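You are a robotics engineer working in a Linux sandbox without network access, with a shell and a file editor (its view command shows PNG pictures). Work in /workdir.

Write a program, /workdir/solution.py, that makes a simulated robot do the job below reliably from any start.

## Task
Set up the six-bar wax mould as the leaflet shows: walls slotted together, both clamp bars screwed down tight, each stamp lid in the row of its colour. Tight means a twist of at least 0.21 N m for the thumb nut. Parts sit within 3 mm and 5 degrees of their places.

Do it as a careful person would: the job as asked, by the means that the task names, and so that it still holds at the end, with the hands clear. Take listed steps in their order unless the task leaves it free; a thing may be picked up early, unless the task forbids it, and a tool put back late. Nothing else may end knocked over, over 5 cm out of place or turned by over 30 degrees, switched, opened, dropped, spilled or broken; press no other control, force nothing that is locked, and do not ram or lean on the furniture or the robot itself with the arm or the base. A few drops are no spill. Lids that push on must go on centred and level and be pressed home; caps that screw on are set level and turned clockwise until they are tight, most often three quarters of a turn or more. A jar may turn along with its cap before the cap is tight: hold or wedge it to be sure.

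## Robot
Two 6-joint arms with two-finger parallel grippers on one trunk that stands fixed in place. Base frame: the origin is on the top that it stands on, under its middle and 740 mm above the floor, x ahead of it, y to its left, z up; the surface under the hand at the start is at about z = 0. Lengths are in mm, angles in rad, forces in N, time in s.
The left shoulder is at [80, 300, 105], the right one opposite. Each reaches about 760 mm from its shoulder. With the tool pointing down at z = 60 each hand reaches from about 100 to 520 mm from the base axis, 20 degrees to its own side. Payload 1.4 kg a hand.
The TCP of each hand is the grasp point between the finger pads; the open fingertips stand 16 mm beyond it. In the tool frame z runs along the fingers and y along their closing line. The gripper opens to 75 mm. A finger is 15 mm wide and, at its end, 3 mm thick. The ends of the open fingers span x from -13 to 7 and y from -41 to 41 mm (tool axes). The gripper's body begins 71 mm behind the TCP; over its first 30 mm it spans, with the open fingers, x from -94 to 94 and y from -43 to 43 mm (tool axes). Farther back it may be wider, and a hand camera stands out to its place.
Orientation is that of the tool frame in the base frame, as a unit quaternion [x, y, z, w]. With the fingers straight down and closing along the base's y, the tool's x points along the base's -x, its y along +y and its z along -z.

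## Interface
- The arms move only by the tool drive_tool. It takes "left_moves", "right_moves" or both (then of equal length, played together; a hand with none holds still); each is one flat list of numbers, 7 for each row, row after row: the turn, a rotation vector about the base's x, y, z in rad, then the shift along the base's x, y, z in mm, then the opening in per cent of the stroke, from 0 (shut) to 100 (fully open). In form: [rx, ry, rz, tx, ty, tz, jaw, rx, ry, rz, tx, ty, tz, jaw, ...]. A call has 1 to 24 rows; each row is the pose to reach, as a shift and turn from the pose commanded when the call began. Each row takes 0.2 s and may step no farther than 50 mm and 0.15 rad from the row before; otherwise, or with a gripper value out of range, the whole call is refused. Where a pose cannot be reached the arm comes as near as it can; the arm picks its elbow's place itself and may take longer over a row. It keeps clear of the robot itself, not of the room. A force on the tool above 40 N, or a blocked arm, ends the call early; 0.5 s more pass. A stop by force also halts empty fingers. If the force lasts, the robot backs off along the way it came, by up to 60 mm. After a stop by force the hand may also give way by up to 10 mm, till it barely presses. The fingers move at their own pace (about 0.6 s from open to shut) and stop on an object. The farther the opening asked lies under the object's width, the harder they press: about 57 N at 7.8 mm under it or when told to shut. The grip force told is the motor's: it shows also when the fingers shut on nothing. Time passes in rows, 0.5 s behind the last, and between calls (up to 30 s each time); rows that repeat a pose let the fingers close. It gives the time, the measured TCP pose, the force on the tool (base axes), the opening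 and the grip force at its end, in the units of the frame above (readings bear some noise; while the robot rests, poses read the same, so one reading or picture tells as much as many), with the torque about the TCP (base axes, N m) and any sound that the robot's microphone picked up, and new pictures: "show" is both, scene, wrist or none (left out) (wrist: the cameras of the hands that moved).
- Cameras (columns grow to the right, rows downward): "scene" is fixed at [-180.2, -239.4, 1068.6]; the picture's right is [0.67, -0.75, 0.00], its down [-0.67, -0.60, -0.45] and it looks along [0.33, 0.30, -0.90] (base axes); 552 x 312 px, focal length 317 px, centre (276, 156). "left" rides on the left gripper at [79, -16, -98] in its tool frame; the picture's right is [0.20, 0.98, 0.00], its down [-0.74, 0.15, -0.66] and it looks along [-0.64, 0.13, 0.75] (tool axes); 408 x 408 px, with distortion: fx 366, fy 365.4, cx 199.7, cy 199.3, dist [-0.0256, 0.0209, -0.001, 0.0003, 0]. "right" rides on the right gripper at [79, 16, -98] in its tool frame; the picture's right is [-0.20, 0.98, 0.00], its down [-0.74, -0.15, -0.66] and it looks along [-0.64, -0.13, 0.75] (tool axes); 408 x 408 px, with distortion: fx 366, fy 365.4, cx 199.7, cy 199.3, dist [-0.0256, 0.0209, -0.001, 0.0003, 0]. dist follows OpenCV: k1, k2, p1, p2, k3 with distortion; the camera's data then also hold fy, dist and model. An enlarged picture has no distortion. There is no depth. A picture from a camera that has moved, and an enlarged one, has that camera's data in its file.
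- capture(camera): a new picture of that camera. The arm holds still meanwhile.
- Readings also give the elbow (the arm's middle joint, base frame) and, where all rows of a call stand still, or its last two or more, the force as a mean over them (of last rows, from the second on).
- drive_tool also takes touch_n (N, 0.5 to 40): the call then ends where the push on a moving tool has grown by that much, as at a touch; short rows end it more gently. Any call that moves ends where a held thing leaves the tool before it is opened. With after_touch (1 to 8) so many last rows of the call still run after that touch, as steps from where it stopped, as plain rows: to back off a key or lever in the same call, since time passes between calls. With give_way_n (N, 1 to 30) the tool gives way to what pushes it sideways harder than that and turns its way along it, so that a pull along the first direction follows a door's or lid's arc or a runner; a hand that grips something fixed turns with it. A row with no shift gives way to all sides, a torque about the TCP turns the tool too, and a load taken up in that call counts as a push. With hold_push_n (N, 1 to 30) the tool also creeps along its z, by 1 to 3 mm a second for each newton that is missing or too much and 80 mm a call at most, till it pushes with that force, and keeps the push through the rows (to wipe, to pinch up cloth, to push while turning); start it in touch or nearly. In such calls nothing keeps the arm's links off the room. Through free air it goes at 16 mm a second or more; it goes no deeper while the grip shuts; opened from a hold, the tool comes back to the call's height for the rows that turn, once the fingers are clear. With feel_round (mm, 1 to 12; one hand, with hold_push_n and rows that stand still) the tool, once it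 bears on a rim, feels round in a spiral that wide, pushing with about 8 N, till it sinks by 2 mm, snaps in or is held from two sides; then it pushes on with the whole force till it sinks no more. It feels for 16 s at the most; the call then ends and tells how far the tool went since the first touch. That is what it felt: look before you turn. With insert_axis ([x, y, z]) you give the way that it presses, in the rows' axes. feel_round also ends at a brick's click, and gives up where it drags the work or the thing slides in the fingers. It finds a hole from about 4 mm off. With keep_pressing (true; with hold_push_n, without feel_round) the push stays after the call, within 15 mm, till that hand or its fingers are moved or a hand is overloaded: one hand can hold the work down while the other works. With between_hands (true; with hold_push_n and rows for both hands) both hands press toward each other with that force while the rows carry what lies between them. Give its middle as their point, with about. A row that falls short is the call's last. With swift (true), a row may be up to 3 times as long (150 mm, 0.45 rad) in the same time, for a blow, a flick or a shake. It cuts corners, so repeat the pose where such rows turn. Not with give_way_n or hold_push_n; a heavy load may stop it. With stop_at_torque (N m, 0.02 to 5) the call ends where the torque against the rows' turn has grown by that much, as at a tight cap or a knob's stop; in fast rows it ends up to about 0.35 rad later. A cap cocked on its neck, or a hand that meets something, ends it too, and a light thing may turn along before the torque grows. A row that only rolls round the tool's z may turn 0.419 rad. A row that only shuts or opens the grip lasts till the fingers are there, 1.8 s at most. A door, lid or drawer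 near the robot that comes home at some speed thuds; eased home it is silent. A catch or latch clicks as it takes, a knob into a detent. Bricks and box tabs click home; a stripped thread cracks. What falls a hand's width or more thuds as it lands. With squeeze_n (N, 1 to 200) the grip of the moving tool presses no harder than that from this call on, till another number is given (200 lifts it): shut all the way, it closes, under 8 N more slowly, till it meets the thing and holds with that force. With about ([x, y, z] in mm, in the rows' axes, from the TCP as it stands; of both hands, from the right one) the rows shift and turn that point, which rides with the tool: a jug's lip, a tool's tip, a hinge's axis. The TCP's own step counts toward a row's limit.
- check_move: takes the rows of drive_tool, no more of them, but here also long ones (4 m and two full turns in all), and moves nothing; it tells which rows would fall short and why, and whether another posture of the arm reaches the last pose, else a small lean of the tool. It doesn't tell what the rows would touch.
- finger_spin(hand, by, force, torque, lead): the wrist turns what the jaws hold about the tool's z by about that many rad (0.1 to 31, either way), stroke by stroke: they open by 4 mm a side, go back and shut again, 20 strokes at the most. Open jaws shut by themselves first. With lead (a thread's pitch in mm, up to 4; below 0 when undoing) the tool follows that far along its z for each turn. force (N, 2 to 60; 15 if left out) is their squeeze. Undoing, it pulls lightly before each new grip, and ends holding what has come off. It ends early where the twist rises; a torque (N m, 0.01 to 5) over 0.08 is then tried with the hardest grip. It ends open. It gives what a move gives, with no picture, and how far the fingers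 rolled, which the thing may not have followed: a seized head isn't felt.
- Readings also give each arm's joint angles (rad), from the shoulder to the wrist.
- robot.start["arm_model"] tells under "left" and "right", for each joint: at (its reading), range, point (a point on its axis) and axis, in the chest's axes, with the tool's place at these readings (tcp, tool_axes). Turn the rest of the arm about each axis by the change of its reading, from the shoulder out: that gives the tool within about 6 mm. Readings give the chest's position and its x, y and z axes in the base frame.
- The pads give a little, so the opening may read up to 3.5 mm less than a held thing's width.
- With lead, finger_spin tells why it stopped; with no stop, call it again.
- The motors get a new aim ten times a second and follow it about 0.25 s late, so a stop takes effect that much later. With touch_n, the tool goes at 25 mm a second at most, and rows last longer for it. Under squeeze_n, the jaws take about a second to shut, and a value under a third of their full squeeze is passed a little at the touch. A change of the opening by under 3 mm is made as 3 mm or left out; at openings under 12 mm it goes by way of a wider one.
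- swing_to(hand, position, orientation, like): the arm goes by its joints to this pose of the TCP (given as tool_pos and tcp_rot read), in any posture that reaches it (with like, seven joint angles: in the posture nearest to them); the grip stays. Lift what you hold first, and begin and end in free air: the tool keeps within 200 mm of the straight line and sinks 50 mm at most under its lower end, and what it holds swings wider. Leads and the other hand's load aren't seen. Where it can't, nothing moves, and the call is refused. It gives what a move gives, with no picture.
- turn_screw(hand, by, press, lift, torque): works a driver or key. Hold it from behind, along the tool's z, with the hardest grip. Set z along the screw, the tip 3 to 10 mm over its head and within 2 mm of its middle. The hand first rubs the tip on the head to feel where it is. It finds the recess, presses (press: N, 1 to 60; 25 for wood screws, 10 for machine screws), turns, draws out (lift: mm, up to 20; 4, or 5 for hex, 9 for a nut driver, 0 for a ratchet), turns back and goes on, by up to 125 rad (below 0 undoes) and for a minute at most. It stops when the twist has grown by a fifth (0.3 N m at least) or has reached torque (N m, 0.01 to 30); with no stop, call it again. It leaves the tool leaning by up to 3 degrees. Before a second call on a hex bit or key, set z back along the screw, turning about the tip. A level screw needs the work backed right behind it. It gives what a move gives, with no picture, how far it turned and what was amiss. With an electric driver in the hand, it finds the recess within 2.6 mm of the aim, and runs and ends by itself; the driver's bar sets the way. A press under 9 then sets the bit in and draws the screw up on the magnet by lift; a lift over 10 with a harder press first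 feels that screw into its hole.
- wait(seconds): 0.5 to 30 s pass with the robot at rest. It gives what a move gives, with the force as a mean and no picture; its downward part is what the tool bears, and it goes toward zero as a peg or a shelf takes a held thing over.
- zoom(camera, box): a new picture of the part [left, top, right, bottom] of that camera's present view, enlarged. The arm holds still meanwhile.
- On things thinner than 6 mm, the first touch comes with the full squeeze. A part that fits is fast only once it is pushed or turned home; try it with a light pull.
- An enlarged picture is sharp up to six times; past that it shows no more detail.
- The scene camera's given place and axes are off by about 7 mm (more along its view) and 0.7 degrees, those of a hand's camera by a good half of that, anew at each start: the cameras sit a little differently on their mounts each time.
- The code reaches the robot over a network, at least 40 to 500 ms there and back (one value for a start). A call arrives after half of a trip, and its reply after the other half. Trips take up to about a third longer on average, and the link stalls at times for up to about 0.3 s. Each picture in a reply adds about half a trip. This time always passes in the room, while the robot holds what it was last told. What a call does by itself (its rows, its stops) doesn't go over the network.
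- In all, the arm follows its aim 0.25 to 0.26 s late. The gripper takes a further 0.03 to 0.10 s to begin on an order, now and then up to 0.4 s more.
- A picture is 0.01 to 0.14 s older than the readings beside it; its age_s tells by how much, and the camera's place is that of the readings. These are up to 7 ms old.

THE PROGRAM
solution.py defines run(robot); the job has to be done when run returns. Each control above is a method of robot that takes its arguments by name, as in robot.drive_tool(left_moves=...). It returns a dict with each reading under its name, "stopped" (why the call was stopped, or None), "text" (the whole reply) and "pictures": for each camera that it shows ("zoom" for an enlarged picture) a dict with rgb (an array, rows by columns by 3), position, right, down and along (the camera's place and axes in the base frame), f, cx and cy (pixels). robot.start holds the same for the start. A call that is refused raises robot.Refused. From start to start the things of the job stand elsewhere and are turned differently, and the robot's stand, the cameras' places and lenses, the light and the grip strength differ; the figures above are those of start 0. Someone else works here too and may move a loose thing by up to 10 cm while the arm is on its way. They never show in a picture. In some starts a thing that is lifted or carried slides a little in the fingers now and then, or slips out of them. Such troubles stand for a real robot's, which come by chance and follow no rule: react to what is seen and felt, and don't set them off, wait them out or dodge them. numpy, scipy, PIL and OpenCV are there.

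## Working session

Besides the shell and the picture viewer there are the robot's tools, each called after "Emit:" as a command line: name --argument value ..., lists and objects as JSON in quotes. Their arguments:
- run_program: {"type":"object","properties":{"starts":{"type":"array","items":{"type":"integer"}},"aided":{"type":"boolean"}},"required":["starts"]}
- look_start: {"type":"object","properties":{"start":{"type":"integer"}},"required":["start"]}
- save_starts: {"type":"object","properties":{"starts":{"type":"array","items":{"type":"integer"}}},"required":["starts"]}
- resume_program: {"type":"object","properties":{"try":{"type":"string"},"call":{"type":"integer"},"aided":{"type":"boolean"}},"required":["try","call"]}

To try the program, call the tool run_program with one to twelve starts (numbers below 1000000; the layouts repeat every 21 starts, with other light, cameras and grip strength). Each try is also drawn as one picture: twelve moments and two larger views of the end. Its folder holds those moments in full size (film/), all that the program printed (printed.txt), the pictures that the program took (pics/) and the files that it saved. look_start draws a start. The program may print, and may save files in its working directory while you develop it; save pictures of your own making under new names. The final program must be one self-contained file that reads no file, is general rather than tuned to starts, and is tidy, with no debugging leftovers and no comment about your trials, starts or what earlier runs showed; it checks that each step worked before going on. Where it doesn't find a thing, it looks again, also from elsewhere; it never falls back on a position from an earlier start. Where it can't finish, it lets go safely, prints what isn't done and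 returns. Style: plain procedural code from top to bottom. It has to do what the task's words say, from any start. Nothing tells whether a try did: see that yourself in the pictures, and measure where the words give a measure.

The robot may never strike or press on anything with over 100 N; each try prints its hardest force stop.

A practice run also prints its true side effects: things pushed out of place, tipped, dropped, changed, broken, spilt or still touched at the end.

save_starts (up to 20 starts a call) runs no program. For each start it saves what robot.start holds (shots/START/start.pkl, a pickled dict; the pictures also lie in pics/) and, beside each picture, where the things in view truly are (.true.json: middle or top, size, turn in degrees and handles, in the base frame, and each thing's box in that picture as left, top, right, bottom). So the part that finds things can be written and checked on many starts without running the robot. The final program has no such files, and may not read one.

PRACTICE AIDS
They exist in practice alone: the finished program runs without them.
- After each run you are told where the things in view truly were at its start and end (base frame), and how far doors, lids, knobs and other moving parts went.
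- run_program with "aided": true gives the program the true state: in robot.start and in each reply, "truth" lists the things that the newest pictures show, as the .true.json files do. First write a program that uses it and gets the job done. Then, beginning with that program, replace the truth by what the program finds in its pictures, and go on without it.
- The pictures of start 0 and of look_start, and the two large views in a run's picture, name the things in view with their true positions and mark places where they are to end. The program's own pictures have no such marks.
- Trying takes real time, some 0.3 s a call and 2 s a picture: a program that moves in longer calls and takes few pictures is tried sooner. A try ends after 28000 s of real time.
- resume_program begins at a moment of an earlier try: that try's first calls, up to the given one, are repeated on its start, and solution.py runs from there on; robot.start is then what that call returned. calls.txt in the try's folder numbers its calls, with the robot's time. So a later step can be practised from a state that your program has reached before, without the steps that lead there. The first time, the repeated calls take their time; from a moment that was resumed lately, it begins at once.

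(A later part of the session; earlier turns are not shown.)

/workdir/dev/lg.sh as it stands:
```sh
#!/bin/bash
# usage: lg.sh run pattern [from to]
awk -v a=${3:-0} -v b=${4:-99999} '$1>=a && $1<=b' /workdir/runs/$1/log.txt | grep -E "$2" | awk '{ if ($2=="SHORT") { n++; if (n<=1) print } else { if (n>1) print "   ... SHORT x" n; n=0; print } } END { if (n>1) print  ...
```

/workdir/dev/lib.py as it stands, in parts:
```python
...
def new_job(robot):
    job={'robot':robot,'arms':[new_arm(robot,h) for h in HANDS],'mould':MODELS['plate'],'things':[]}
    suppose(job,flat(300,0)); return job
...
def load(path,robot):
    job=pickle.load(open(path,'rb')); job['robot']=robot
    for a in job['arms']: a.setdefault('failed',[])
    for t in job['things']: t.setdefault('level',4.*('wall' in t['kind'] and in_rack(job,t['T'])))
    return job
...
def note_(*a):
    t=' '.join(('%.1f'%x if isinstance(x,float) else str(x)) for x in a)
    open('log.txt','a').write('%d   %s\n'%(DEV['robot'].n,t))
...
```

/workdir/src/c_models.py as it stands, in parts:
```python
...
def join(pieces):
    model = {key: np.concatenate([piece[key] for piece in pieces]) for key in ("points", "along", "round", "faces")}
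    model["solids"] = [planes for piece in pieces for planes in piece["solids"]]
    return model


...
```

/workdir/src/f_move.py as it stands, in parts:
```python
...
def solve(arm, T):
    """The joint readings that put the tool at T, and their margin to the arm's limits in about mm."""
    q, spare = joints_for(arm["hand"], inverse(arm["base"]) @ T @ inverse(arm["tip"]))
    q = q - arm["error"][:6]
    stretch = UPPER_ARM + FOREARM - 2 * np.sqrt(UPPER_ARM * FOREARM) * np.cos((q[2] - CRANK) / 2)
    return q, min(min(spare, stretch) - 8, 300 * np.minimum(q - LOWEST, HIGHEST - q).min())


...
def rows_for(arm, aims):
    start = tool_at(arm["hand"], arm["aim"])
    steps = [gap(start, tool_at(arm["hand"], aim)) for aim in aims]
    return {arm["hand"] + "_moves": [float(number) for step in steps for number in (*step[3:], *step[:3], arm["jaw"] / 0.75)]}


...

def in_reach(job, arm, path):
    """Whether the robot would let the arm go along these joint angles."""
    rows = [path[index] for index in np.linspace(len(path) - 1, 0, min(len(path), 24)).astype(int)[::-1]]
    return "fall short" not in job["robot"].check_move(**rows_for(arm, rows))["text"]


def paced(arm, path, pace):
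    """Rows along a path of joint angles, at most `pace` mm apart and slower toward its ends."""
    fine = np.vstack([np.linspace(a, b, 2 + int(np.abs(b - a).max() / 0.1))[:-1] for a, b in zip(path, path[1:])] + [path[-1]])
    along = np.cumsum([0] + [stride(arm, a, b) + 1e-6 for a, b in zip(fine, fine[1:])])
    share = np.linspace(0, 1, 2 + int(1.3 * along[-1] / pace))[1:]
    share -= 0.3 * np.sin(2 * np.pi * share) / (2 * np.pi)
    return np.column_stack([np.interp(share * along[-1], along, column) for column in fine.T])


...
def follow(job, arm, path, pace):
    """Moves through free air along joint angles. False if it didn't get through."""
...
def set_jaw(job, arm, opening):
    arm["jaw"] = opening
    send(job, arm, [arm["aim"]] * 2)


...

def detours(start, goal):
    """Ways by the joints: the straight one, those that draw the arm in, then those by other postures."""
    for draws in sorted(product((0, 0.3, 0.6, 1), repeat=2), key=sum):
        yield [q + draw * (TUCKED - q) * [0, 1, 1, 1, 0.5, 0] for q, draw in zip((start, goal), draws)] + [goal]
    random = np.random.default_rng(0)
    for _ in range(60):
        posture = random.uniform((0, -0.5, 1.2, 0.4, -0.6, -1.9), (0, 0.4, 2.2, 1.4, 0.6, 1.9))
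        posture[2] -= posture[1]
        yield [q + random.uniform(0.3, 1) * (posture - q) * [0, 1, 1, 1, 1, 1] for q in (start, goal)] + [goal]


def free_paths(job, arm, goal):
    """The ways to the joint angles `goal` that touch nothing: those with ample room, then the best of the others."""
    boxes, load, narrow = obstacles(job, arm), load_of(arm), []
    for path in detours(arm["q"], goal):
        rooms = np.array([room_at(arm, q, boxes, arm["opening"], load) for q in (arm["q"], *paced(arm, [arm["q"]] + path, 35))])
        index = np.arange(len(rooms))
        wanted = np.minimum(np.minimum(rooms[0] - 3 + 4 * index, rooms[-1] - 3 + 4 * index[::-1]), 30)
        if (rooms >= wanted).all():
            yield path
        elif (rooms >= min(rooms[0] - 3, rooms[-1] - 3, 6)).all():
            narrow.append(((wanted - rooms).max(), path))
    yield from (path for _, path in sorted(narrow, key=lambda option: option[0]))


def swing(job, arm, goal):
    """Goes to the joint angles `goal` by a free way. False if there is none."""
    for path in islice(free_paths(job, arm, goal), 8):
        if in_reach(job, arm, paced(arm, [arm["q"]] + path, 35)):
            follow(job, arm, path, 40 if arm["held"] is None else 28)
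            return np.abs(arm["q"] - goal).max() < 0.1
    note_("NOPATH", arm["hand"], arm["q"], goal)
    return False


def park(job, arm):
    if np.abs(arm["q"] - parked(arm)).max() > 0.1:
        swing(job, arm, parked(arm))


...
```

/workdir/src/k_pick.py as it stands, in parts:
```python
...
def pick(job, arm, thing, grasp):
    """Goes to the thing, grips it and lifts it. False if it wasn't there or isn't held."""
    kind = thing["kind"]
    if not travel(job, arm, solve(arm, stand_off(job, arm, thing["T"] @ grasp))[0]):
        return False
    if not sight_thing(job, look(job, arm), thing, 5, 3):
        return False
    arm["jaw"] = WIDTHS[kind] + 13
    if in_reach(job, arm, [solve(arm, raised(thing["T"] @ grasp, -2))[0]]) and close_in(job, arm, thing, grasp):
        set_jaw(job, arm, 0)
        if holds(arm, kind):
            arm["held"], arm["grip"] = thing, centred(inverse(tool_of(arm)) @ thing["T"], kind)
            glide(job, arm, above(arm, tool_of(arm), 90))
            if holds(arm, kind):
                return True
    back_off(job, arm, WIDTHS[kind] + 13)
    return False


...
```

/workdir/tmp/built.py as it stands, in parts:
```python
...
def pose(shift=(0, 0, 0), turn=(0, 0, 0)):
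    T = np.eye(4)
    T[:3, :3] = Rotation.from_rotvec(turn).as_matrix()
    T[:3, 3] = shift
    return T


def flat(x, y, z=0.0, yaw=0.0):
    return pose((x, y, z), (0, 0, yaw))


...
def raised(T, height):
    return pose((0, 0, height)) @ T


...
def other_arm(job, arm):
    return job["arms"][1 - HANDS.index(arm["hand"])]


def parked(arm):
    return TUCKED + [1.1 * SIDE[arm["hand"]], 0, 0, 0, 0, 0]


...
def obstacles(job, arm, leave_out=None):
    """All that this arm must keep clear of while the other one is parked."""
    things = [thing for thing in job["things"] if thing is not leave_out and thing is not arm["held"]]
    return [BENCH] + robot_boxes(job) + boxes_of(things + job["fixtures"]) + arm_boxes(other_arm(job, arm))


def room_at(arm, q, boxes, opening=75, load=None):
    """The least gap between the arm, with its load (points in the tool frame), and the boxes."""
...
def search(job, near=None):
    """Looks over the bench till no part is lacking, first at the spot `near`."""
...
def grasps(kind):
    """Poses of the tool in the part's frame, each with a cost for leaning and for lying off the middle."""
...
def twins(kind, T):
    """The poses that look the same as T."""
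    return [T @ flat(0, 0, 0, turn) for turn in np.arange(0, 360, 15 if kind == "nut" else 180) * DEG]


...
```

```bash
cd /workdir; for s in 2 9 13 17 1 3 5 10; do echo "$s: nopath $(grep -c NOPATH runs/038_start$s/log.txt) short $(grep -c SHORT runs/038_start$s/log.txt) $(grep survey runs/038_start$s/log.txt | cut -c1-90)"; done; W=130 dev/lg.sh 038_start2 "MOVE|OUTCOME|NOPATH|SHORT" 780 900;  awk '($1>=785 && $1<=856)' runs/038_start2/fits.txt | grep -v mould | cut -c1-100 | head -20
```

```text
2: nopath 20 short 13 215   survey views 47 lacking [] [('orange', 'red'), ('green',), ('blue',)]
9: nopath 8 short 1 281   survey views 49 lacking [] [('orange', 'red'), ('green',), ('blue',)]
13: nopath 46 short 3 318   survey views 51 lacking [('bar', ('dark',)), ('nut', ('brass', 'wood', 'light', 'ora
17: nopath 28 short 1 396   survey views 65 lacking [('nut', ('brass', 'wood', 'light', 'orange'))] [('orange', 
1: nopath 3 short 0 218   survey views 49 lacking [] [('orange', 'red'), ('green',), ('blue',)]
3: nopath 0 short 0 214   survey views 49 lacking [('lid', ('orange', 'red'))] [('orange', 'red'), ('green',),
5: nopath 3 short 1 252   survey views 55 lacking [] [('orange', 'red'), ('green',), ('blue',)]
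10: nopath 8 short 1 221   survey views 51 lacking [] [('orange', 'red'), ('green',), ('blue',)]
788   NOPATH left [-0.99  0.8   0.89  1.43  0.08 -1.81] [-0.18 -0.03  1.81  1.34 -0.07  1.68]
789   SHORT None [('left ', 'row 3 (row 3: joint 4 at its end (1 is at the shoulder); short by 8.0 mm and 0.0 rad)')] [-0.99  0.86
797   NOPATH left [-0.99  0.83  0.75  1.53  0.08 -1.81] [ 1.56 -0.13  2.08  1.16 -0.05  1.51]
799   SHORT None [('left ', 'row 2 (row 2: joint 4 at its end (1 is at the shoulder); short by 10.0 mm and 0.0 rad)')] [-0.99  0.9
800   OUTCOME None []
804   MOVE nut [367. -65.] -> [-78.   0.]  cost 0.8 left spot -1 tilt 5 t 493
812   NOPATH left [-1.02  0.56  1.    1.44  0.34 -1.86] [-0.77  0.78  0.89  1.44 -0.07  1.79]
812   OUTCOME None []
816   MOVE nut [366. -66.] -> [-78.   0.]  cost 1.0 left spot -1 tilt 5 t 500
840   NOPATH left [-0.99  0.85  0.88  1.4   0.09 -1.68] [-0.18 -0.03  1.81  1.34 -0.07  1.69]
849   NOPATH left [-0.99  0.87  0.73  1.53  0.09 -1.69] [ 1.56 -0.13  2.09  1.16 -0.05  1.51]
851   SHORT None [('left ', 'row 2 (row 2: joint 4 at its end (1 is at the shoulder); short by 9.0 mm and 0.017 rad)')] [-0.99  1.
852   OUTCOME None []
856   MOVE nut [367. -65.] -> [-78.   0.]  cost 0.9 left spot -1 tilt 5 t 517
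878   NOPATH left [-0.99  0.82  0.9   1.4   0.08 -1.75] [-0.18 -0.03  1.8   1.34 -0.07  1.67]
887   NOPATH left [-0.99  0.84  0.76  1.53  0.08 -1.76] [ 1.57 -0.13  2.08  1.17 -0.05  1.5 ]
889   SHORT None [('left ', 'row 1 (row 1: joint 4 at its end (1 is at the shoulder); short by 3.0 mm and 0.017 rad)')] [-0.99  0.
890   OUTCOME None []
894   MOVE nut [365. -64.] -> [-78.   0.]  cost 0.8 left spot -1 tilt 5 t 533
804 nut met 0.88 n 59 off 0.8 [-1.1  -1.97 -1.37] [ 0.02  0.02 -0.65]
816 nut met 0.90 n 59 off 0.6 [-1.16  0.44 -1.26] [ 0.    0.05 -0.68]
820 nut met 0.81 n 101 off 0.6 [1.02 1.76 1.1 ] [-0.04  0.04  0.  ]
824 nut met 0.88 n 111 off 1.4 [0.9  0.43 1.84] [-0.1   0.03 -0.  ]
830 nut met 0.87 n 128 off 2.3 [-0.39 -0.62  2.72] [ 0.01  0.02 -0.  ]
856 nut met 0.87 n 59 off 0.9 [-3.01 -0.43 -1.3 ] [0.01 0.05 0.43]
```

```bash
cd /workdir; cat > tmp/t48.py <<'E'
import sys,re; sys.path.insert(0,'/workdir/dev')
from lib import *
for run in sys.argv[1:]:
    calls={int(l.split()[0]):l.split()[3] for l in open(f'/workdir/runs/{run}/calls.txt') if l[0].isdigit()}
    cks=sorted(int(re.findall(r'ck_(\d+)',f)[0]) for f in glob.glob(f'/workdir/runs/{run}/ck_*.pkl')); seen=set()
    for l in open(f'/workdir/runs/{run}/log.txt'):
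        if 'NOPATH' not in l: continue
        n=int(l.split()[0]); k=0
        while calls.get(n-k)=='check_move': k+=1
        q,g=[np.array(x.split(),float) for x in re.findall(r'\[([^\]]*)\]',l)]
        key=(tuple(q.round(0)),tuple(g.round(0)),k>0)
        if key in seen: continue
        seen.add(key); print(run[4:],n,l.split()[2],q,g,'checks',k)
E
python3 tmp/t48.py 038_start{2,9,1,5,10,17} | cut -c1-140
```

```text
start2 117 right [-2.08 -0.59  2.01  1.42 -0.03 -1.81] [ 1.3  -0.4   2.1   1.43  0.71 -1.  ] checks 8
start2 223 left [ 1.6   0.34  1.02  1.46 -0.45  1.88] [ 0.27  0.5   1.22  1.42  0.02 -0.34] checks 8
start2 788 left [-0.99  0.8   0.89  1.43  0.08 -1.81] [-0.18 -0.03  1.81  1.34 -0.07  1.68] checks 8
start2 797 left [-0.99  0.83  0.75  1.53  0.08 -1.81] [ 1.56 -0.13  2.08  1.16 -0.05  1.51] checks 8
start2 812 left [-1.02  0.56  1.    1.44  0.34 -1.86] [-0.77  0.78  0.89  1.44 -0.07  1.79] checks 8
start2 1035 left [-1.    0.86  0.74  1.53  0.08 -1.7 ] [ 1.88 -0.06  2.03  1.15 -0.05  1.46] checks 8
start2 1109 left [-1.03  0.56  0.98  1.46  0.33 -1.84] [ 1.1 -0.1  1.5  1.3  0.   0. ] checks 8
start9 127 right [ 1.57 -0.81  2.15  1.38  0.29 -1.3 ] [-2.26 -0.24  1.92  1.44  0.01 -1.73] checks 8
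start9 159 right [ 1.57 -0.81  2.15  1.38  0.29 -1.3 ] [-2.3  -0.91  2.16  1.23  0.36 -1.67] checks 40
start9 175 right [ 1.57 -0.81  2.15  1.38  0.29 -1.3 ] [-2.41 -0.28  1.82  1.21  0.61 -1.64] checks 56
start1 226 left [ 2.21  0.08  1.36  1.45 -0.56  1.87] [-0.34 -0.24  2.07  0.86  0.08  0.36] checks 8
start1 778 left [ 1.1  -0.12  1.51  1.3   0.01  0.01] [-1.68  0.73  0.92  1.44 -0.07 -0.42] checks 7
start1 794 right [-1.1  -0.11  1.5   1.31 -0.   -0.  ] [ 1.54 -0.53  2.33  1.09  0.39  0.91] checks 8
start5 171 left [ 2.15 -0.33  2.03  1.35 -0.05  1.83] [-1.32 -0.78  2.01  1.43 -0.49  1.68] checks 8
start5 951 right [-0.47  0.32  1.55  1.26  0.26 -1.67] [ 0.85  0.75  0.91  1.42 -0.24  1.76] checks 8
start5 1060 right [-0.54  0.75  0.95  1.43  0.07 -1.76] [ 0.74  0.37  1.34  1.42 -0.07  1.6 ] checks 8
start10 229 left [ 1.61  0.16  1.32  1.39 -0.52  1.91] [ 0.29  0.53  1.25  1.39 -0.01 -0.28] checks 8
start10 1059 right [ 0.41  0.55  1.35  0.7  -0.48  1.9 ] [-1.1 -0.1  1.5  1.3  0.   0. ] checks 8
start10 1067 left [ 1.1  -0.11  1.5   1.29  0.    0.01] [-0.64  0.9   0.95  0.38 -0.09  1.81] checks 16
start10 1115 right [ 0.18  0.22  1.3   1.26 -0.37  1.55] [ 0.02  0.04  1.45  1.35  0.5  -1.97] checks 8
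start17 99 right [ 1.57 -0.74  2.29  1.06  0.85 -1.43] [-2.39 -0.51  2.07  1.35 -0.31 -1.95] checks 6
start17 124 right [-1.59 -0.3   1.89  1.29 -0.68  1.85] [-1.44 -0.61  2.02  1.46 -0.03 -1.92] checks 8
start17 132 right [-1.59 -0.3   1.89  1.29 -0.68  1.85] [-2.11 -0.34  2.05  1.42  0.32 -1.33] checks 16
start17 209 left [-1.45 -0.64  2.09  1.41 -0.54  1.85] [ 2.46 -0.31  1.99  1.43 -0.07  1.54] checks 8
start17 225 left [-1.45 -0.64  2.09  1.41 -0.54  1.85] [ 2.24 -0.51  1.81  1.46 -0.35  1.75] checks 24
start17 249 left [-1.45 -0.64  2.09  1.41 -0.54  1.85] [ 2.28 -0.78  2.07  1.36 -0.6   1.8 ] checks 48
start17 257 left [-1.45 -0.64  2.09  1.41 -0.54  1.85] [ 2.19 -0.41  2.    1.28 -0.53  1.88] checks 56
start17 265 left [-1.45 -0.64  2.09  1.41 -0.54  1.85] [ 1.39 -0.7   1.98  1.32 -0.    1.94] checks 64
start17 434 right [-2.2  -0.54  2.    1.4   0.03 -1.7 ] [ 1.28 -0.43  2.12  1.42  0.39 -1.03] checks 8
start17 442 right [-2.2  -0.54  2.    1.4   0.03 -1.7 ] [ 0.67 -0.42  2.01  1.44  0.59 -1.52] checks 16
start17 450 right [-2.2  -0.54  2.    1.4   0.03 -1.7 ] [ 1.41 -0.84  2.    1.45  0.18 -1.63] checks 24
start17 610 left [ 1.98 -0.78  1.98  1.38 -0.02  1.87] [-1.56 -0.62  2.    1.45 -0.27  1.88] checks 8
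start17 618 left [ 1.98 -0.78  1.98  1.38 -0.02  1.87] [-1.32 -0.46  2.12  1.43 -0.39  1.09] checks 16
start17 836 left [ 0.76  0.24  1.63  1.42  0.04 -0.38] [-1.24  0.77  0.86  1.43  0.13 -1.9 ] checks 8
start17 869 left [ 1.15  0.12  1.8   1.23 -0.27  1.48] [-1.27  0.74  0.89  1.4   0.21 -1.87] checks 8
```

```bash
cd /workdir; python3 - <<'E'
p='src/f_move.py'; s=open(p).read()
old=s[s.index('def in_reach('):s.index('def paced')]
new='''def in_reach(job, arm, tool):
    """Whether the robot would let the tool go straight to this pose."""
    return "fall short" not in job["robot"].check_move(**rows_for(arm, [solve(arm, tool)[0]]))["text"]


'''
s=s.replace(old,new)
old=s[s.index('def swing('):s.index('def park(')]
new='''def swing(job, arm, goal):
    """Goes to the joint angles `goal` by a free way; where one proves barred, it turns back. False if there is none."""
    start, pace = arm["q"], 40 if arm["held"] is None else 28
    for path in islice(free_paths(job, arm, start, goal), 4):
        follow(job, arm, path, pace)
        if np.abs(arm["q"] - goal).max() < 0.1:
            return True
        stations = np.vstack([start, paced(arm, [start] + path, 35)])
        follow(job, arm, stations[np.argmin(np.abs(stations - arm["q"]).sum(1))::-1], pace)
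    note_("NOPATH", arm["hand"], arm["q"], goal)
    return False


'''
s=s.replace(old,new)
s=s.replace('''def free_paths(job, arm, goal):
    """The ways to the joint angles `goal` that touch nothing: those with ample room, then the best of the others."""''','''def free_paths(job, arm, start, goal):
    """The ways between two postures that touch nothing: those with ample room, then the best of the others."""''')
s=s.replace('''detours(arm["q"], goal):
        rooms = np.array([room_at(arm, q, boxes, arm["opening"], load) for q in (arm["q"], *paced(arm, [arm["q"]] + path, 35))])''','''detours(start, goal):
        rooms = np.array([room_at(arm, q, boxes, arm["opening"], load) for q in (start, *paced(arm, [start] + path, 35))])''')
open(p,'w').write(s)
p='src/k_pick.py'; s=open(p).read()
s=s.replace('in_reach(job, arm, [solve(arm, raised(thing["T"] @ grasp, -2))[0]])','in_reach(job, arm, raised(thing["T"] @ grasp, -2))')
open(p,'w').write(s)
E
W=130 dev/lg.sh 038_start9 "MOVE|OUTCOME|NOPATH|SHORT" 780 1400 | head -12;  awk '($1>=790 && $1<=875)' runs/038_start9/fits.txt | grep -v mould | cut -c1-100 | head -14;  W=130 dev/lg.sh 038_start13 "MOVE|OUTCOME|NOPATH|SHORT" 1340 1800 | grep -v NOPATH | head -14;  W=130 dev/lg.sh 038_start1 "MOVE|OUTCOME|NOPATH|SHORT" 760 810
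```

```text
798   OUTCOME True []
798   MOVE nut [  55. -173.] -> [-78.   0.]  cost 3.9 left spot -7 tilt 45 t 428
806   OUTCOME None []
812   MOVE nut [  56. -176.] -> [-78.   0.]  cost 5.0 left spot -7 tilt 45 t 439
821   OUTCOME None []
826   MOVE nut [  57. -176.] -> [-78.   0.]  cost 5.6 left spot -6 tilt 30 t 449
835   OUTCOME None []
840   MOVE nut [  55. -175.] -> [-78.   0.] relay [ 360. -380.] cost 6.6 right spot 2 tilt 25 t 473
850   SHORT None [('right ', 'row 3 (row 3: joint 4 at its end (1 is at the shoulder); short by 4.0 mm and 0.0 rad)')] [ 1.05 -0.1
851   OUTCOME None []
802 nut met 0.91 n 90 off 2.1 [-0.23 -0.19  5.23] [-0.09  0.07  0.  ]
812 nut met 0.92 n 60 off 0.4 [-1.54 -0.14 -0.45] [-0.02  0.02 -0.13]
817 nut met 0.82 n 70 off 2.1 [1.   4.21 4.28] [-0.19  0.19 -0.  ]
826 nut met 0.90 n 59 off 0.8 [-2.98  0.35  0.26] [-0.02  0.03  0.51]
831 nut met 0.83 n 77 off 1.3 [-3.09  2.29  2.45] [-0.01  0.07 -0.  ]
840 nut met 0.88 n 59 off 1.0 [ 2.19 -2.62 -1.02] [0.   0.02 0.66]
847 nut met 1.00 n 79 off 1.2 [ 0.64  1.1  -2.81] [-0.02 -0.16 -0.  ]
858 nut met 0.90 n 60 off 1.1 [-4.42  0.53 -0.61] [-0.01 -0.01  0.15]
865 nut met 0.89 n 71 off 1.5 [-4.59 -1.14 -2.21] [-0.03 -0.01  0.01]
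1366   OUTCOME True [([273.0, 151.0, 44.0], 90.0, 0)]
1366   MOVE nut [128. -26.] -> [78.  0.]  cost 0.8 left spot -3 tilt 10 t 479
1374   OUTCOME None []
1378   MOVE nut [128. -28.] -> [78.  0.]  cost 0.9 left spot -4 tilt 15 t 485
1515   OUTCOME True [([429.0, 150.0, 58.0], -37.0, 0)]
1515   MOVE nut [ 30. 154.] -> [-78.   0.]  cost 1.7 left spot -2 tilt 5 t 590
1523   OUTCOME None []
1565   MOVE nut [ 30. 156.] -> [-78.   0.]  cost 1.9 left spot -2 tilt 5 t 625
1568   OUTCOME None []
1613   MOVE nut [ 31. 156.] -> [-78.   0.]  cost 2.7 right spot -6 tilt 35 t 662
1629   OUTCOME None []
1673   MOVE nut [ 31. 156.] -> [-78.   0.]  cost 3.7 left spot 2 tilt 20 t 720
1684   SHORT None [('left ', 'row 3 (row 3: joint 4 at its end (1 is at the shoulder); short by 6.0 mm and 0.0 rad)')] [-1.15 -0.1
1685   OUTCOME None []
768   OUTCOME True [([479.0, 0.0, 59.0], 75.0, 0)]
768   MOVE nut [  28. -116.] -> [-78.   0.]  cost 1.1 left spot -2 tilt 0 t 475
778   NOPATH left [ 1.1  -0.12  1.51  1.3   0.01  0.01] [-1.68  0.73  0.92  1.44 -0.07 -0.42]
778   OUTCOME None []
783   MOVE nut [  28. -118.] -> [-78.   0.]  cost 1.4 right spot -5 tilt 25 t 490
794   NOPATH right [-1.1  -0.11  1.5   1.31 -0.   -0.  ] [ 1.54 -0.53  2.33  1.09  0.39  0.91]
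794   OUTCOME None []
799   MOVE nut [  28. -118.] -> [-78.   0.]  cost 0.8 left spot -2 tilt 5 t 507
```

```bash
cd /workdir; cat > solution.py <<'E'
import sys; sys.path.insert(0,'/workdir/dev')
from lib import *
import re
def run(robot):
    job=new_job(robot); job['fixtures']=[]; out=[]
    for a in job['arms']: follow(job,a,[TUCKED],40)
    for a in job['arms']:
        o=other_arm(job,a); s=SIDE[a['hand']]
        follow(job,o,[parked(o)],40); follow(job,a,[np.array([-s*1.05,0.0,1.5,1.3,0,0])],40); set_jaw(job,a,40)
        B=obstacles(job,a)
        for xy in ((58,-173),(-2,-168),(32,155),(116,-184)):
            for gi,(g,c) in enumerate(grasps('nut')):
                if gi%2: continue
                for hi,T in enumerate(twins('nut',flat(*xy))):
                    tool=T@g; q,sp=solve(a,tool); qa,spa=solve(a,raised(tool,32))
                    if min(sp,spa)<0: continue
                    r=room_at(a,q,B,40)
                    if r<-12: continue
                    path=next(free_paths(job,a,a['q'],qa),[qa])
                    st=paced(a,[a['q']]+path,35); st=st[np.linspace(0,len(st)-1,min(len(st),19)).astype(int)]
                    qs=[solve(a,raised(tool,h))[0] for h in (24,16,8,0)]
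                    t=robot.check_move(**rows_for(a,list(st)+qs))['text']
                    out.append((a['hand'],xy,gi,hi,q,r,len(st),t))
    pickle.dump((out,{k:v for k,v in job.items() if k!='robot'}),open('cm.pkl','wb'))
E
```

```text
(no output)
```

Emit:
run_program --starts '[9]' --aided true

```text
start 9: the program ran to its end; ended at 210 s after 260 calls; force stops 0; side effects: none; picture: runs/039_start9/film.png
truly, at the start (base frame, mm): long mould wall middle [376.0, 212.0, 21.0], turned 0.0 degrees; long mould wall middle [376.0, 248.0, 21.0], turned 0.0 degrees; long mould wall middle [376.0, 284.0, 21.0], turned 0.0 degrees; short mould wall middle [376.0, 320.0, 18.0], turned 0.0 degrees; short mould wall middle [147.0, 155.0, 14.0], turned 73.0 degrees; short mould wall middle [376.0, 392.0, 18.0], turned 0.0 degrees; short mould wall middle [376.0, 428.0, 18.0], turned 0.0 degrees; clamp bar middle [215.0, 22.0, 6.0], turned -90.0 degrees; clamp bar middle [262.0, 8.0, 6.0], turned -91.0 degrees; stamp lid middle [283.0, -416.0, 16.0], turned -177.0 degrees; stamp lid middle [162.0, -383.0, 16.0], turned -173.0 degrees; stamp lid middle [520.0, -389.0, 16.0], turned -75.0 degrees; stamp lid middle [257.0, -214.0, 16.0], turned -41.0 degrees; stamp lid middle [379.0, -235.0, 16.0], turned -88.0 degrees; stamp lid middle [529.0, -273.0, 16.0], turned 91.0 degrees; thumb nut middle [58.0, -173.0, 9.0], turned -145.0 degrees
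truly, at the end (base frame, mm): long mould wall middle [376.0, 212.0, 21.0], turned 0.0 degrees; long mould wall middle [376.0, 248.0, 21.0], turned 0.0 degrees; long mould wall middle [376.0, 284.0, 21.0], turned 0.0 degrees; short mould wall middle [376.0, 320.0, 18.0], turned 0.0 degrees; short mould wall middle [147.0, 155.0, 14.0], turned 73.0 degrees; short mould wall middle [376.0, 392.0, 18.0], turned 0.0 degrees; short mould wall middle [376.0, 428.0, 18.0], turned 0.0 degrees; clamp bar middle [215.0, 22.0, 6.0], turned -90.0 degrees; clamp bar middle [262.0, 8.0, 6.0], turned -91.0 degrees; stamp lid middle [283.0, -416.0, 16.0], turned -177.0 degrees; stamp lid middle [162.0, -383.0, 16.0], turned -173.0 degrees; stamp lid middle [520.0, -389.0, 16.0], turned -75.0 degrees; stamp lid middle [257.0, -214.0, 16.0], turned -41.0 degrees; stamp lid middle [379.0, -235.0, 16.0], turned -88.0 degrees; stamp lid middle [529.0, -273.0, 16.0], turned 91.0 degrees; thumb nut middle [58.0, -173.0, 9.0], turned -145.0 degrees
```

```bash
cd /workdir; cat > tmp/t49.py <<'E'
import sys,re; sys.path.insert(0,'/workdir/dev')
from lib import *
out,job=pickle.load(open('/workdir/runs/039_start9/cm.pkl','rb'))
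tab={}
for hand,xy,gi,hi,q,r,n,t in out:
    m=re.search(r'fall short: row ([\d, ]+)\(row \d+: ([^;]*)',t)
    rows=[int(x) for x in m[1].split(',')] if m else []
    v='ok' if not rows else ('p' if rows[0]<=n else 'd')+('B' if 'body' in m[2] else 'J')+('' if rows[-1]==n+4 else '+')
    tab.setdefault((hand,xy),{}).setdefault(-30+5*gi,[]).append('%d:%d%s'%(hi*15,r,'' if v=='ok' else v))
for k,v in tab.items():
    print(k)
    for t,l in v.items(): print('  ',t,' '.join(l))
E
python3 tmp/t49.py
```

```text
('left', (58, -173))
   -30 15:0pB 30:2pB
   -20 0:-9pB 15:-4pB 30:0pB
   -10 0:-9pB 15:-7pB 30:0pB 150:-4pB 165:-9pB 180:-10pB
   0 0:-9pB 15:-10pB 165:-10pB 180:-9pB
   10 0:-9pB 180:-9pB 270:-3pJ
   20 0:-10pB 180:-10pB 240:-11pB 255:3dB 270:-9dB 285:-9dB 300:-9pB
   30 240:-2pB 255:5dB
   40 210:-11pB 225:-2pB 240:5pB 255:5 330:-11pB
('left', (-2, -168))
   -30 0:-5pB 15:4dB
   -20 0:-5dB 15:0dB
   -10 0:-5dB 15:-2dB
   0 0:-4dB 15:1dB
   10 0:-5dB 165:-9 180:-9 195:-8 210:-7 270:0dB 285:0 300:2 315:-6
   20 180:-4 195:-1 210:-5 255:-11 270:-9 300:-9 315:-5 330:-10
   30 180:-4dB 195:-1dB 210:-6 225:-11
   40 180:-4dB 195:-2dB 210:-6 225:1
('left', (32, 155))
   -30 0:-10dB 165:-4 180:5pB 195:-4pB 330:3 345:1dB
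   -20 0:-8dB 165:-7 180:0pB 195:-1 315:-11 330:5 345:-3dB
   -10 0:-11dB 165:-6 180:-4 195:-3pB 315:-4 330:0 345:-6dB
   0 0:-11dB 165:-8dB 180:-9 195:-2 210:-6 300:-8 315:-6dB 330:-7dB 345:-7dB
   10 0:-8dB 165:-9dB 180:-11dB 210:-1 300:-5dB 315:-8dB 345:-6dB
   20 165:-8 180:-8dB 300:-6dB 345:-8
   30 180:-11dB 345:-8
('left', (116, -184))
   -30 15:5 30:5 165:-11pB
   -20 15:5 30:-3
   -10 15:3
   0 15:-2
   10 240:-4dJ
   20 210:-9 225:-9 240:5 255:3dB 270:1dB
   30 210:4 225:3 240:5 255:5 270:5dB 285:-4dB
   40 195:0 210:5 225:5 240:5 255:5 270:5 285:-6dB 300:-3dB
('right', (58, -173))
   -30 15:-3pB 30:2pB 45:-11pB 165:0pB
   -20 30:0pB 45:-10pB 150:-6pB 165:-10pB
   -10 30:-3pB 45:-11pB 150:-2pB
   0 45:-8pB 135:-11pB
   10 45:-10pB 135:-10pB
('right', (-2, -168))
   -30 15:-11dB 30:0 150:-4 165:5pB
   -20 15:-10dB 30:-4 75:-5pB 150:-9 165:5pB 180:5pB
   -10 30:-8 75:-6pB 165:5pB 180:5pB 195:-6 210:-7
   0 30:-9 45:-8 60:-4 75:-9 165:5pB 180:-4pB+ 195:-11 210:-10
   10 15:-10 30:-7 60:-9 75:-4 165:-3 195:-11 210:-11
   20 30:-10 75:-9dB 195:-10dB 210:-10pB+
   30 30:-10
('right', (32, 155))
   -30 0:5dB 330:3 345:5dB
   -20 0:5dB 330:5 345:5dB
   -10 0:5dB 15:-8dB 345:5dB
   0 0:5dB 150:-9dB 165:-7dB 180:-7 195:-4 210:-6 345:5dB
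   10 0:5dB 15:-9dB 60:-9 75:-8 90:-8dB 105:-5dB 150:-4 165:0 180:5dB 195:2dB 345:2
   20 0:5 15:-5dB 30:-11dB 45:-9 120:-3dB 135:-11dB 150:-11 165:1 180:5dB
   30 15:-8 30:-10 120:5 135:1 150:-2 165:0 180:5dB
   40 120:0 135:0 150:3 165:4 180:5dB
('right', (116, -184))
   -30 0:5 15:-6 60:-6 75:-8 120:0dB 135:0pB 345:-6
   -20 0:3 15:-4 120:0dB 135:-5dB
   -10 0:-7 15:-3 120:0dB
   0 15:-2 120:-7dB
   10 105:-11dB
```

```bash
cd /workdir; wc -l src/*.py dev/*.py; cat src/a_geom.py src/d_kin.py src/e_room.py
```

```text
   84 src/a_geom.py
  178 src/b_fit.py
  149 src/c_models.py
   68 src/d_kin.py
  125 src/e_room.py
  226 src/f_move.py
   87 src/g_sight.py
  126 src/h_spot.py
  165 src/i_survey.py
  110 src/j_plan.py
  147 src/k_pick.py
  180 src/l_place.py
  107 src/m_main.py
   54 dev/base.py
   19 dev/build.py
  164 dev/lib.py
   19 dev/rec.py
    3 dev/whole.py
 2011 total
"""Sets up the six-bar wax mould: walls, clamp bars, thumb nuts, stamp lids.

Every part is found by fitting a model of its edges to the pictures. A held part and the mould
are fitted in the same picture of the hand's camera, and the hand is moved by their difference.
Lengths are in mm; a pose is a 4 x 4 matrix in the base frame.
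"""
from functools import cache
from itertools import chain, islice, product

import cv2
import numpy as np
from scipy.ndimage import gaussian_filter1d
from scipy.optimize import linear_sum_assignment
from scipy.spatial import ConvexHull
from scipy.spatial.transform import Rotation

DEG = np.pi / 180
UP = np.array([0.0, 0.0, 1.0])


# ---------------------------------------------------------------- poses

def pose(shift=(0, 0, 0), turn=(0, 0, 0)):
    T = np.eye(4)
    T[:3, :3] = Rotation.from_rotvec(turn).as_matrix()
    T[:3, 3] = shift
    return T


def flat(x, y, z=0.0, yaw=0.0):
    return pose((x, y, z), (0, 0, yaw))


def inverse(T):
    S = np.eye(4)
    S[:3, :3] = T[:3, :3].T
    S[:3, 3] = -T[:3, :3].T @ T[:3, 3]
    return S


def carry(T, points):
    return np.asarray(points, float) @ T[:3, :3].T + T[:3, 3]


def nudge(T, twist):
    """Shifts T and turns it about its own origin, both in base axes."""
    S = pose(T[:3, 3] + twist[:3], twist[3:])
    S[:3, :3] = S[:3, :3] @ T[:3, :3]
    return S


def gap(A, B):
    """The twist that takes A to B."""
    turn = Rotation.from_matrix(B[:3, :3] @ A[:3, :3].T).as_rotvec()
    return np.concatenate([B[:3, 3] - A[:3, 3], turn])


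def raised(T, height):
    return pose((0, 0, height)) @ T


def yaw_of(T):
    return np.arctan2(T[1, 0], T[0, 0])


def levelled(T, z):
    return flat(T[0, 3], T[1, 3], z, yaw_of(T))


def lean_of(T):
    return np.arccos(np.clip(T[2, 2], -1, 1))


def wrap(angle, period=2 * np.pi):
    return (angle + period / 2) % period - period / 2


def doubt(T, about, shift, turn):
    """The twists of T that one sigma of shift (mm) and turn (degrees) of the frame `about` give."""
    axes = about[:3, :3]
    turns = axes * (np.asarray(turn, float) * DEG)
    swing = np.cross(turns.T, T[:3, 3] - about[:3, 3]).T
    return np.block([[axes * np.asarray(shift, float), swing], [np.zeros((3, 3)), turns]])



# ---------------------------------------------------------------- the arms' geometry

HANDS = ("left", "right")
SIDE = {"left": 1.0, "right": -1.0}
UPPER_ARM, FOREARM, CRANK, WRIST, OFFSET, HAND = 264.0, 252.24, 0.2402, 74.0, 44.0, 166.3
LOWEST = np.array([-2.5, -1.45, 0.10, -1.46, -1.45, -1.98])
HIGHEST = np.array([2.5, 2.0, 2.95, 1.46, 1.45, 1.98])
TUCKED = np.array([0.0, -0.1, 1.5, 1.3, 0.0, 0.0])
DOWN = np.diag([-1.0, 1.0, -1.0, 1.0])


def foot(hand):
    return np.array([60.0, 300.0 * SIDE[hand], 105.0])


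def links(hand, q):
    """Shoulder, elbow and the two wrist points, and the tool's pose, at these joint angles."""
    out, across = np.array([np.cos(q[0]), np.sin(q[0]), 0]), np.array([-np.sin(q[0]), np.cos(q[0]), 0])
    slope, lean = np.pi / 2 + CRANK - q[1] - q[2], np.pi - q[1] - q[2] - q[3]
    shoulder = foot(hand) + 20 * out
    elbow = shoulder + UPPER_ARM * (np.sin(q[1]) * out + np.cos(q[1]) * UP)
    wrist = elbow + FOREARM * (np.cos(slope) * out + np.sin(slope) * UP)
    down, ahead = np.sin(lean) * out - np.cos(lean) * UP, np.cos(lean) * out + np.sin(lean) * UP
    knuckle = wrist + WRIST * down
    z = np.cos(q[4]) * down + np.sin(q[4]) * across
    aside = np.cos(q[4]) * across - np.sin(q[4]) * down
    x = -np.cos(q[5]) * ahead - np.sin(q[5]) * aside
    T = np.eye(4)
    T[:3] = np.array([x, np.cos(q[5]) * aside - np.sin(q[5]) * ahead, z, knuckle + OFFSET * x + HAND * z]).T
    return np.array([shoulder, elbow, wrist, knuckle]), T


def tool_at(hand, q):
    return links(hand, q)[1]


def joints_for(hand, T):
    """The joint angles for a tool pose, and the length by which the arm could stretch farther."""
    x, z = T[:3, 0], T[:3, 2]
    knuckle = T[:3, 3] - OFFSET * x - HAND * z - foot(hand)
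    swing = np.arctan2(knuckle[1], knuckle[0])
    out, across = np.array([np.cos(swing), np.sin(swing), 0]), np.array([-np.sin(swing), np.cos(swing), 0])
    lean, side = np.arctan2(z @ out, -z[2]), np.arcsin(np.clip(z @ across, -1, 1))
    far, high = knuckle @ out - WRIST * np.sin(lean) - 20, knuckle[2] + WRIST * np.cos(lean)
    span = np.hypot(far, high)
    rise = np.arctan2(high, far) + np.arccos(np.clip((UPPER_ARM ** 2 + span ** 2 - FOREARM ** 2) / (2 * UPPER_ARM * span), -1, 1))
    slope = np.arctan2(high - UPPER_ARM * np.sin(rise), far - UPPER_ARM * np.cos(rise))
    down, ahead = np.sin(lean) * out - np.cos(lean) * UP, np.cos(lean) * out + np.sin(lean) * UP
    roll = np.arctan2(-x @ (np.cos(side) * across - np.sin(side) * down), -x @ ahead)
    q = np.array([swing, np.pi / 2 - rise, CRANK + rise - slope, np.pi / 2 - CRANK + slope - lean, side, roll])
    return q, UPPER_ARM + FOREARM - span


def joints_read(hand, angles):
    s = SIDE[hand]
    return np.array([-s * angles[0], angles[1], angles[3], angles[4], s * (angles[5] - np.pi / 2), s * angles[6]])


def attitude(heading, tilt=0.0, bank=0.0):
    """The tool pointing down, with its fingers leaning by tilt toward the heading and by bank across it."""
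    return pose(turn=(0, 0, heading)) @ pose(turn=(bank, 0, 0)) @ pose(turn=(0, -tilt, 0)) @ DOWN


def jacobian(hand, q):
    T = tool_at(hand, q)
    return np.column_stack([gap(T, tool_at(hand, q + step)) / 1e-5 for step in np.eye(6) * 1e-5])


# ---------------------------------------------------------------- shapes, for keeping clear

FINGER_Z = np.array([-58.0, -30.0, -12.4, 16.0])
FINGER_FAR, FINGER_NEAR = np.array([-67.0, -44.0, -29.5, -7.0]), np.array([11.0, 8.0, 7.2, 6.3])
FINGER_BACK = np.array([28.0, 14.0, 7.3, 2.9])


def finger_outline():
    """What the hand's camera shows of the fully open fingers."""
    line = np.array([(-50.4, 39.4, -38), (-7.3, 37.5, 14.6), (5.7, 37.5, 15.9), (6.35, 40.3, 15.9),
                     (7.15, 44.8, -12.35), (7.9, 51.4, -30)])
    return join([edge(a * flip, b * flip, -UP, -UP) for flip in ([1, 1, 1], [1, -1, 1]) for a, b in zip(line, line[1:])])


def finger_points(opening, heights, grown=0.0, apart=100.0):
    points = []
    for z in heights:
        far, near, back = (np.interp(z, FINGER_Z, side) for side in (FINGER_FAR, FINGER_NEAR, FINGER_BACK))
        for x in np.linspace(far - grown, near + grown, 2 + int((near - far) / apart)):
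            points += [(x, opening / 2 - grown, z), (x, opening / 2 + back + grown, z)]
    return np.array(points)


@cache
def hand_screen(opening):
    """What the hand hides from its own camera."""
    pieces = [solid(finger_points(opening, heights, 1.2) * [1, side, 1])
              for side in (1, -1) for heights in ((17.2, -12.4), (-12, -30), (-29.6, -58))]
    return join(pieces + [block((-94, 14), (-60, 60), (-110, -57))])


@cache
def hand_points(opening):
    finger = finger_points(opening, (16, 10, 4, -3, -12, -21, -30, -44, -58), apart=7)
    body = corners_of((-94, -60, -25, 12), (-85, -43, 0, 43, 85), (-62, -100))
    camera = [(x, y, z) for x, z in ((96, -82), (112, -102), (78, -131), (40, -110)) for y in (-38, -19, 0, 19, 38)]
    return np.vstack([finger, finger * [1, -1, 1], body, camera])


def box(T, xs, ys, zs):
    low, high = np.array([xs, ys, zs], float).T
    return T @ pose((low + high) / 2), (high - low) / 2


def rod(start, end, radius):
    way = np.subtract(end, start)
    turn = Rotation.align_vectors([way], [UP])[0].as_rotvec()
    return box(pose(start, turn), (-radius, radius), (-radius, radius), (-radius / 2, np.linalg.norm(way) + radius / 2))


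BOXES = {
    "plate": [((-109.5, 109.5), (-164.7, 164.7), (0, PLATE_TOP))] + [((x - 4, x + 4), (-4, 4), (0, STUD_TOP)) for x in STUDS],
    "rack": [((-186, 138), (188, 446), (0, 9))],
    "leaflet": [((0, 130), (-208, 208), (0, 306))],
    "room": [((400, 900), (-2000, 2000), (0, 2000)), ((-2000, 2000), (740, 1200), (0, 2000))],
    "long wall": [((-151, 151), (-4, 4), (0, 34))],
    "short wall": [((-89, 89), (-4, 4), (0, 22)), ((-67.4, 67.4), (-4, 4), (0, 28))],
    "bar": [((-147, 147), (-10, 10), (0, 12))],
    "nut": [((-12, 12), (-12, 12), (0, 17))],
    "lid": [((-43.5, 43.5), (-30, 30), (0, 10)), ((-9, 9), (-9, 9), (0, 32))],
}
BENCH = box(np.eye(4), (-2000, 2000), (-2000, 2000), (-500, 0))
STAND = [box(np.eye(4), (-55, 45), (-50, 50), (0, 90)), rod((0, 0, 85), (-158, 0, 548), 32)]
PEDESTAL = [((-52, 52), (-52, 52), (-105, 60)), ((-38, 38), (-102, 102), (-105, -95))]


@cache
def part_points(kind):
    sides = [[np.linspace(a, b, 2 + int((b - a) / 25)) for a, b in size] for size in BOXES[kind]]
    return np.vstack([corners_of(*side) for side in sides])


def distances(points, boxes):
    """From each point to the nearest box; below zero inside."""
    frames, halves = np.array([T for T, _ in boxes]), np.array([half for _, half in boxes])
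    beyond = np.abs((points - frames[:, None, :3, 3]) @ frames[:, :3, :3]) - halves[:, None]
    return (np.linalg.norm(np.maximum(beyond, 0), axis=2) + np.minimum(beyond.max(2), 0)).min(0)


def body_of(arm, q):
    """Where the arm's joints and its tool truly are at the joint readings q."""
    bends, tool = links(arm["hand"], q + arm["error"][:6])
    return carry(arm["base"], bends), arm["base"] @ tool @ arm["tip"]


def other_arm(job, arm):
    return job["arms"][1 - HANDS.index(arm["hand"])]


def parked(arm):
    return TUCKED + [1.1 * SIDE[arm["hand"]], 0, 0, 0, 0, 0]


def arm_boxes(arm):
    bends, tool = body_of(arm, parked(arm))
    return [rod(a, b, 45) for a, b in zip(bends, bends[1:])] + [box(tool, (-94, 112), (-85, 85), (-170, 16))]


def boxes_of(things):
    return [box(thing["T"], *size) for thing in things for size in BOXES[thing["kind"]]]


def robot_boxes(job):
    return STAND + [box(arm["base"] @ pose(foot(arm["hand"])), *size) for arm in job["arms"] for size in PEDESTAL]


def obstacles(job, arm, leave_out=None):
    """All that this arm must keep clear of while the other one is parked."""
    things = [thing for thing in job["things"] if thing is not leave_out and thing is not arm["held"]]
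    return [BENCH] + robot_boxes(job) + boxes_of(things + job["fixtures"]) + arm_boxes(other_arm(job, arm))


def room_at(arm, q, boxes, opening=75, load=None):
    """The least gap between the arm, with its load (points in the tool frame), and the boxes."""
    bends, tool = body_of(arm, q)
    points = hand_points(round(opening))
    points = carry(tool, points if load is None else np.vstack([points, load]))
    spine = np.vstack([np.linspace(bends[1], bends[2], 7), np.linspace(bends[3], carry(tool, (-OFFSET, 0, -110)), 3)])
    upper = bends[1] - bends[0]
    along = np.clip((points - bends[0]) @ upper / UPPER_ARM ** 2, 0, 1)
    own = np.linalg.norm(points - bends[0] - np.outer(along, upper), axis=1).min() - 55
    gaps = distances(np.vstack([points, spine]), boxes)
    return min(gaps[:len(points)].min(), gaps[len(points):].min() - 45, own)
```

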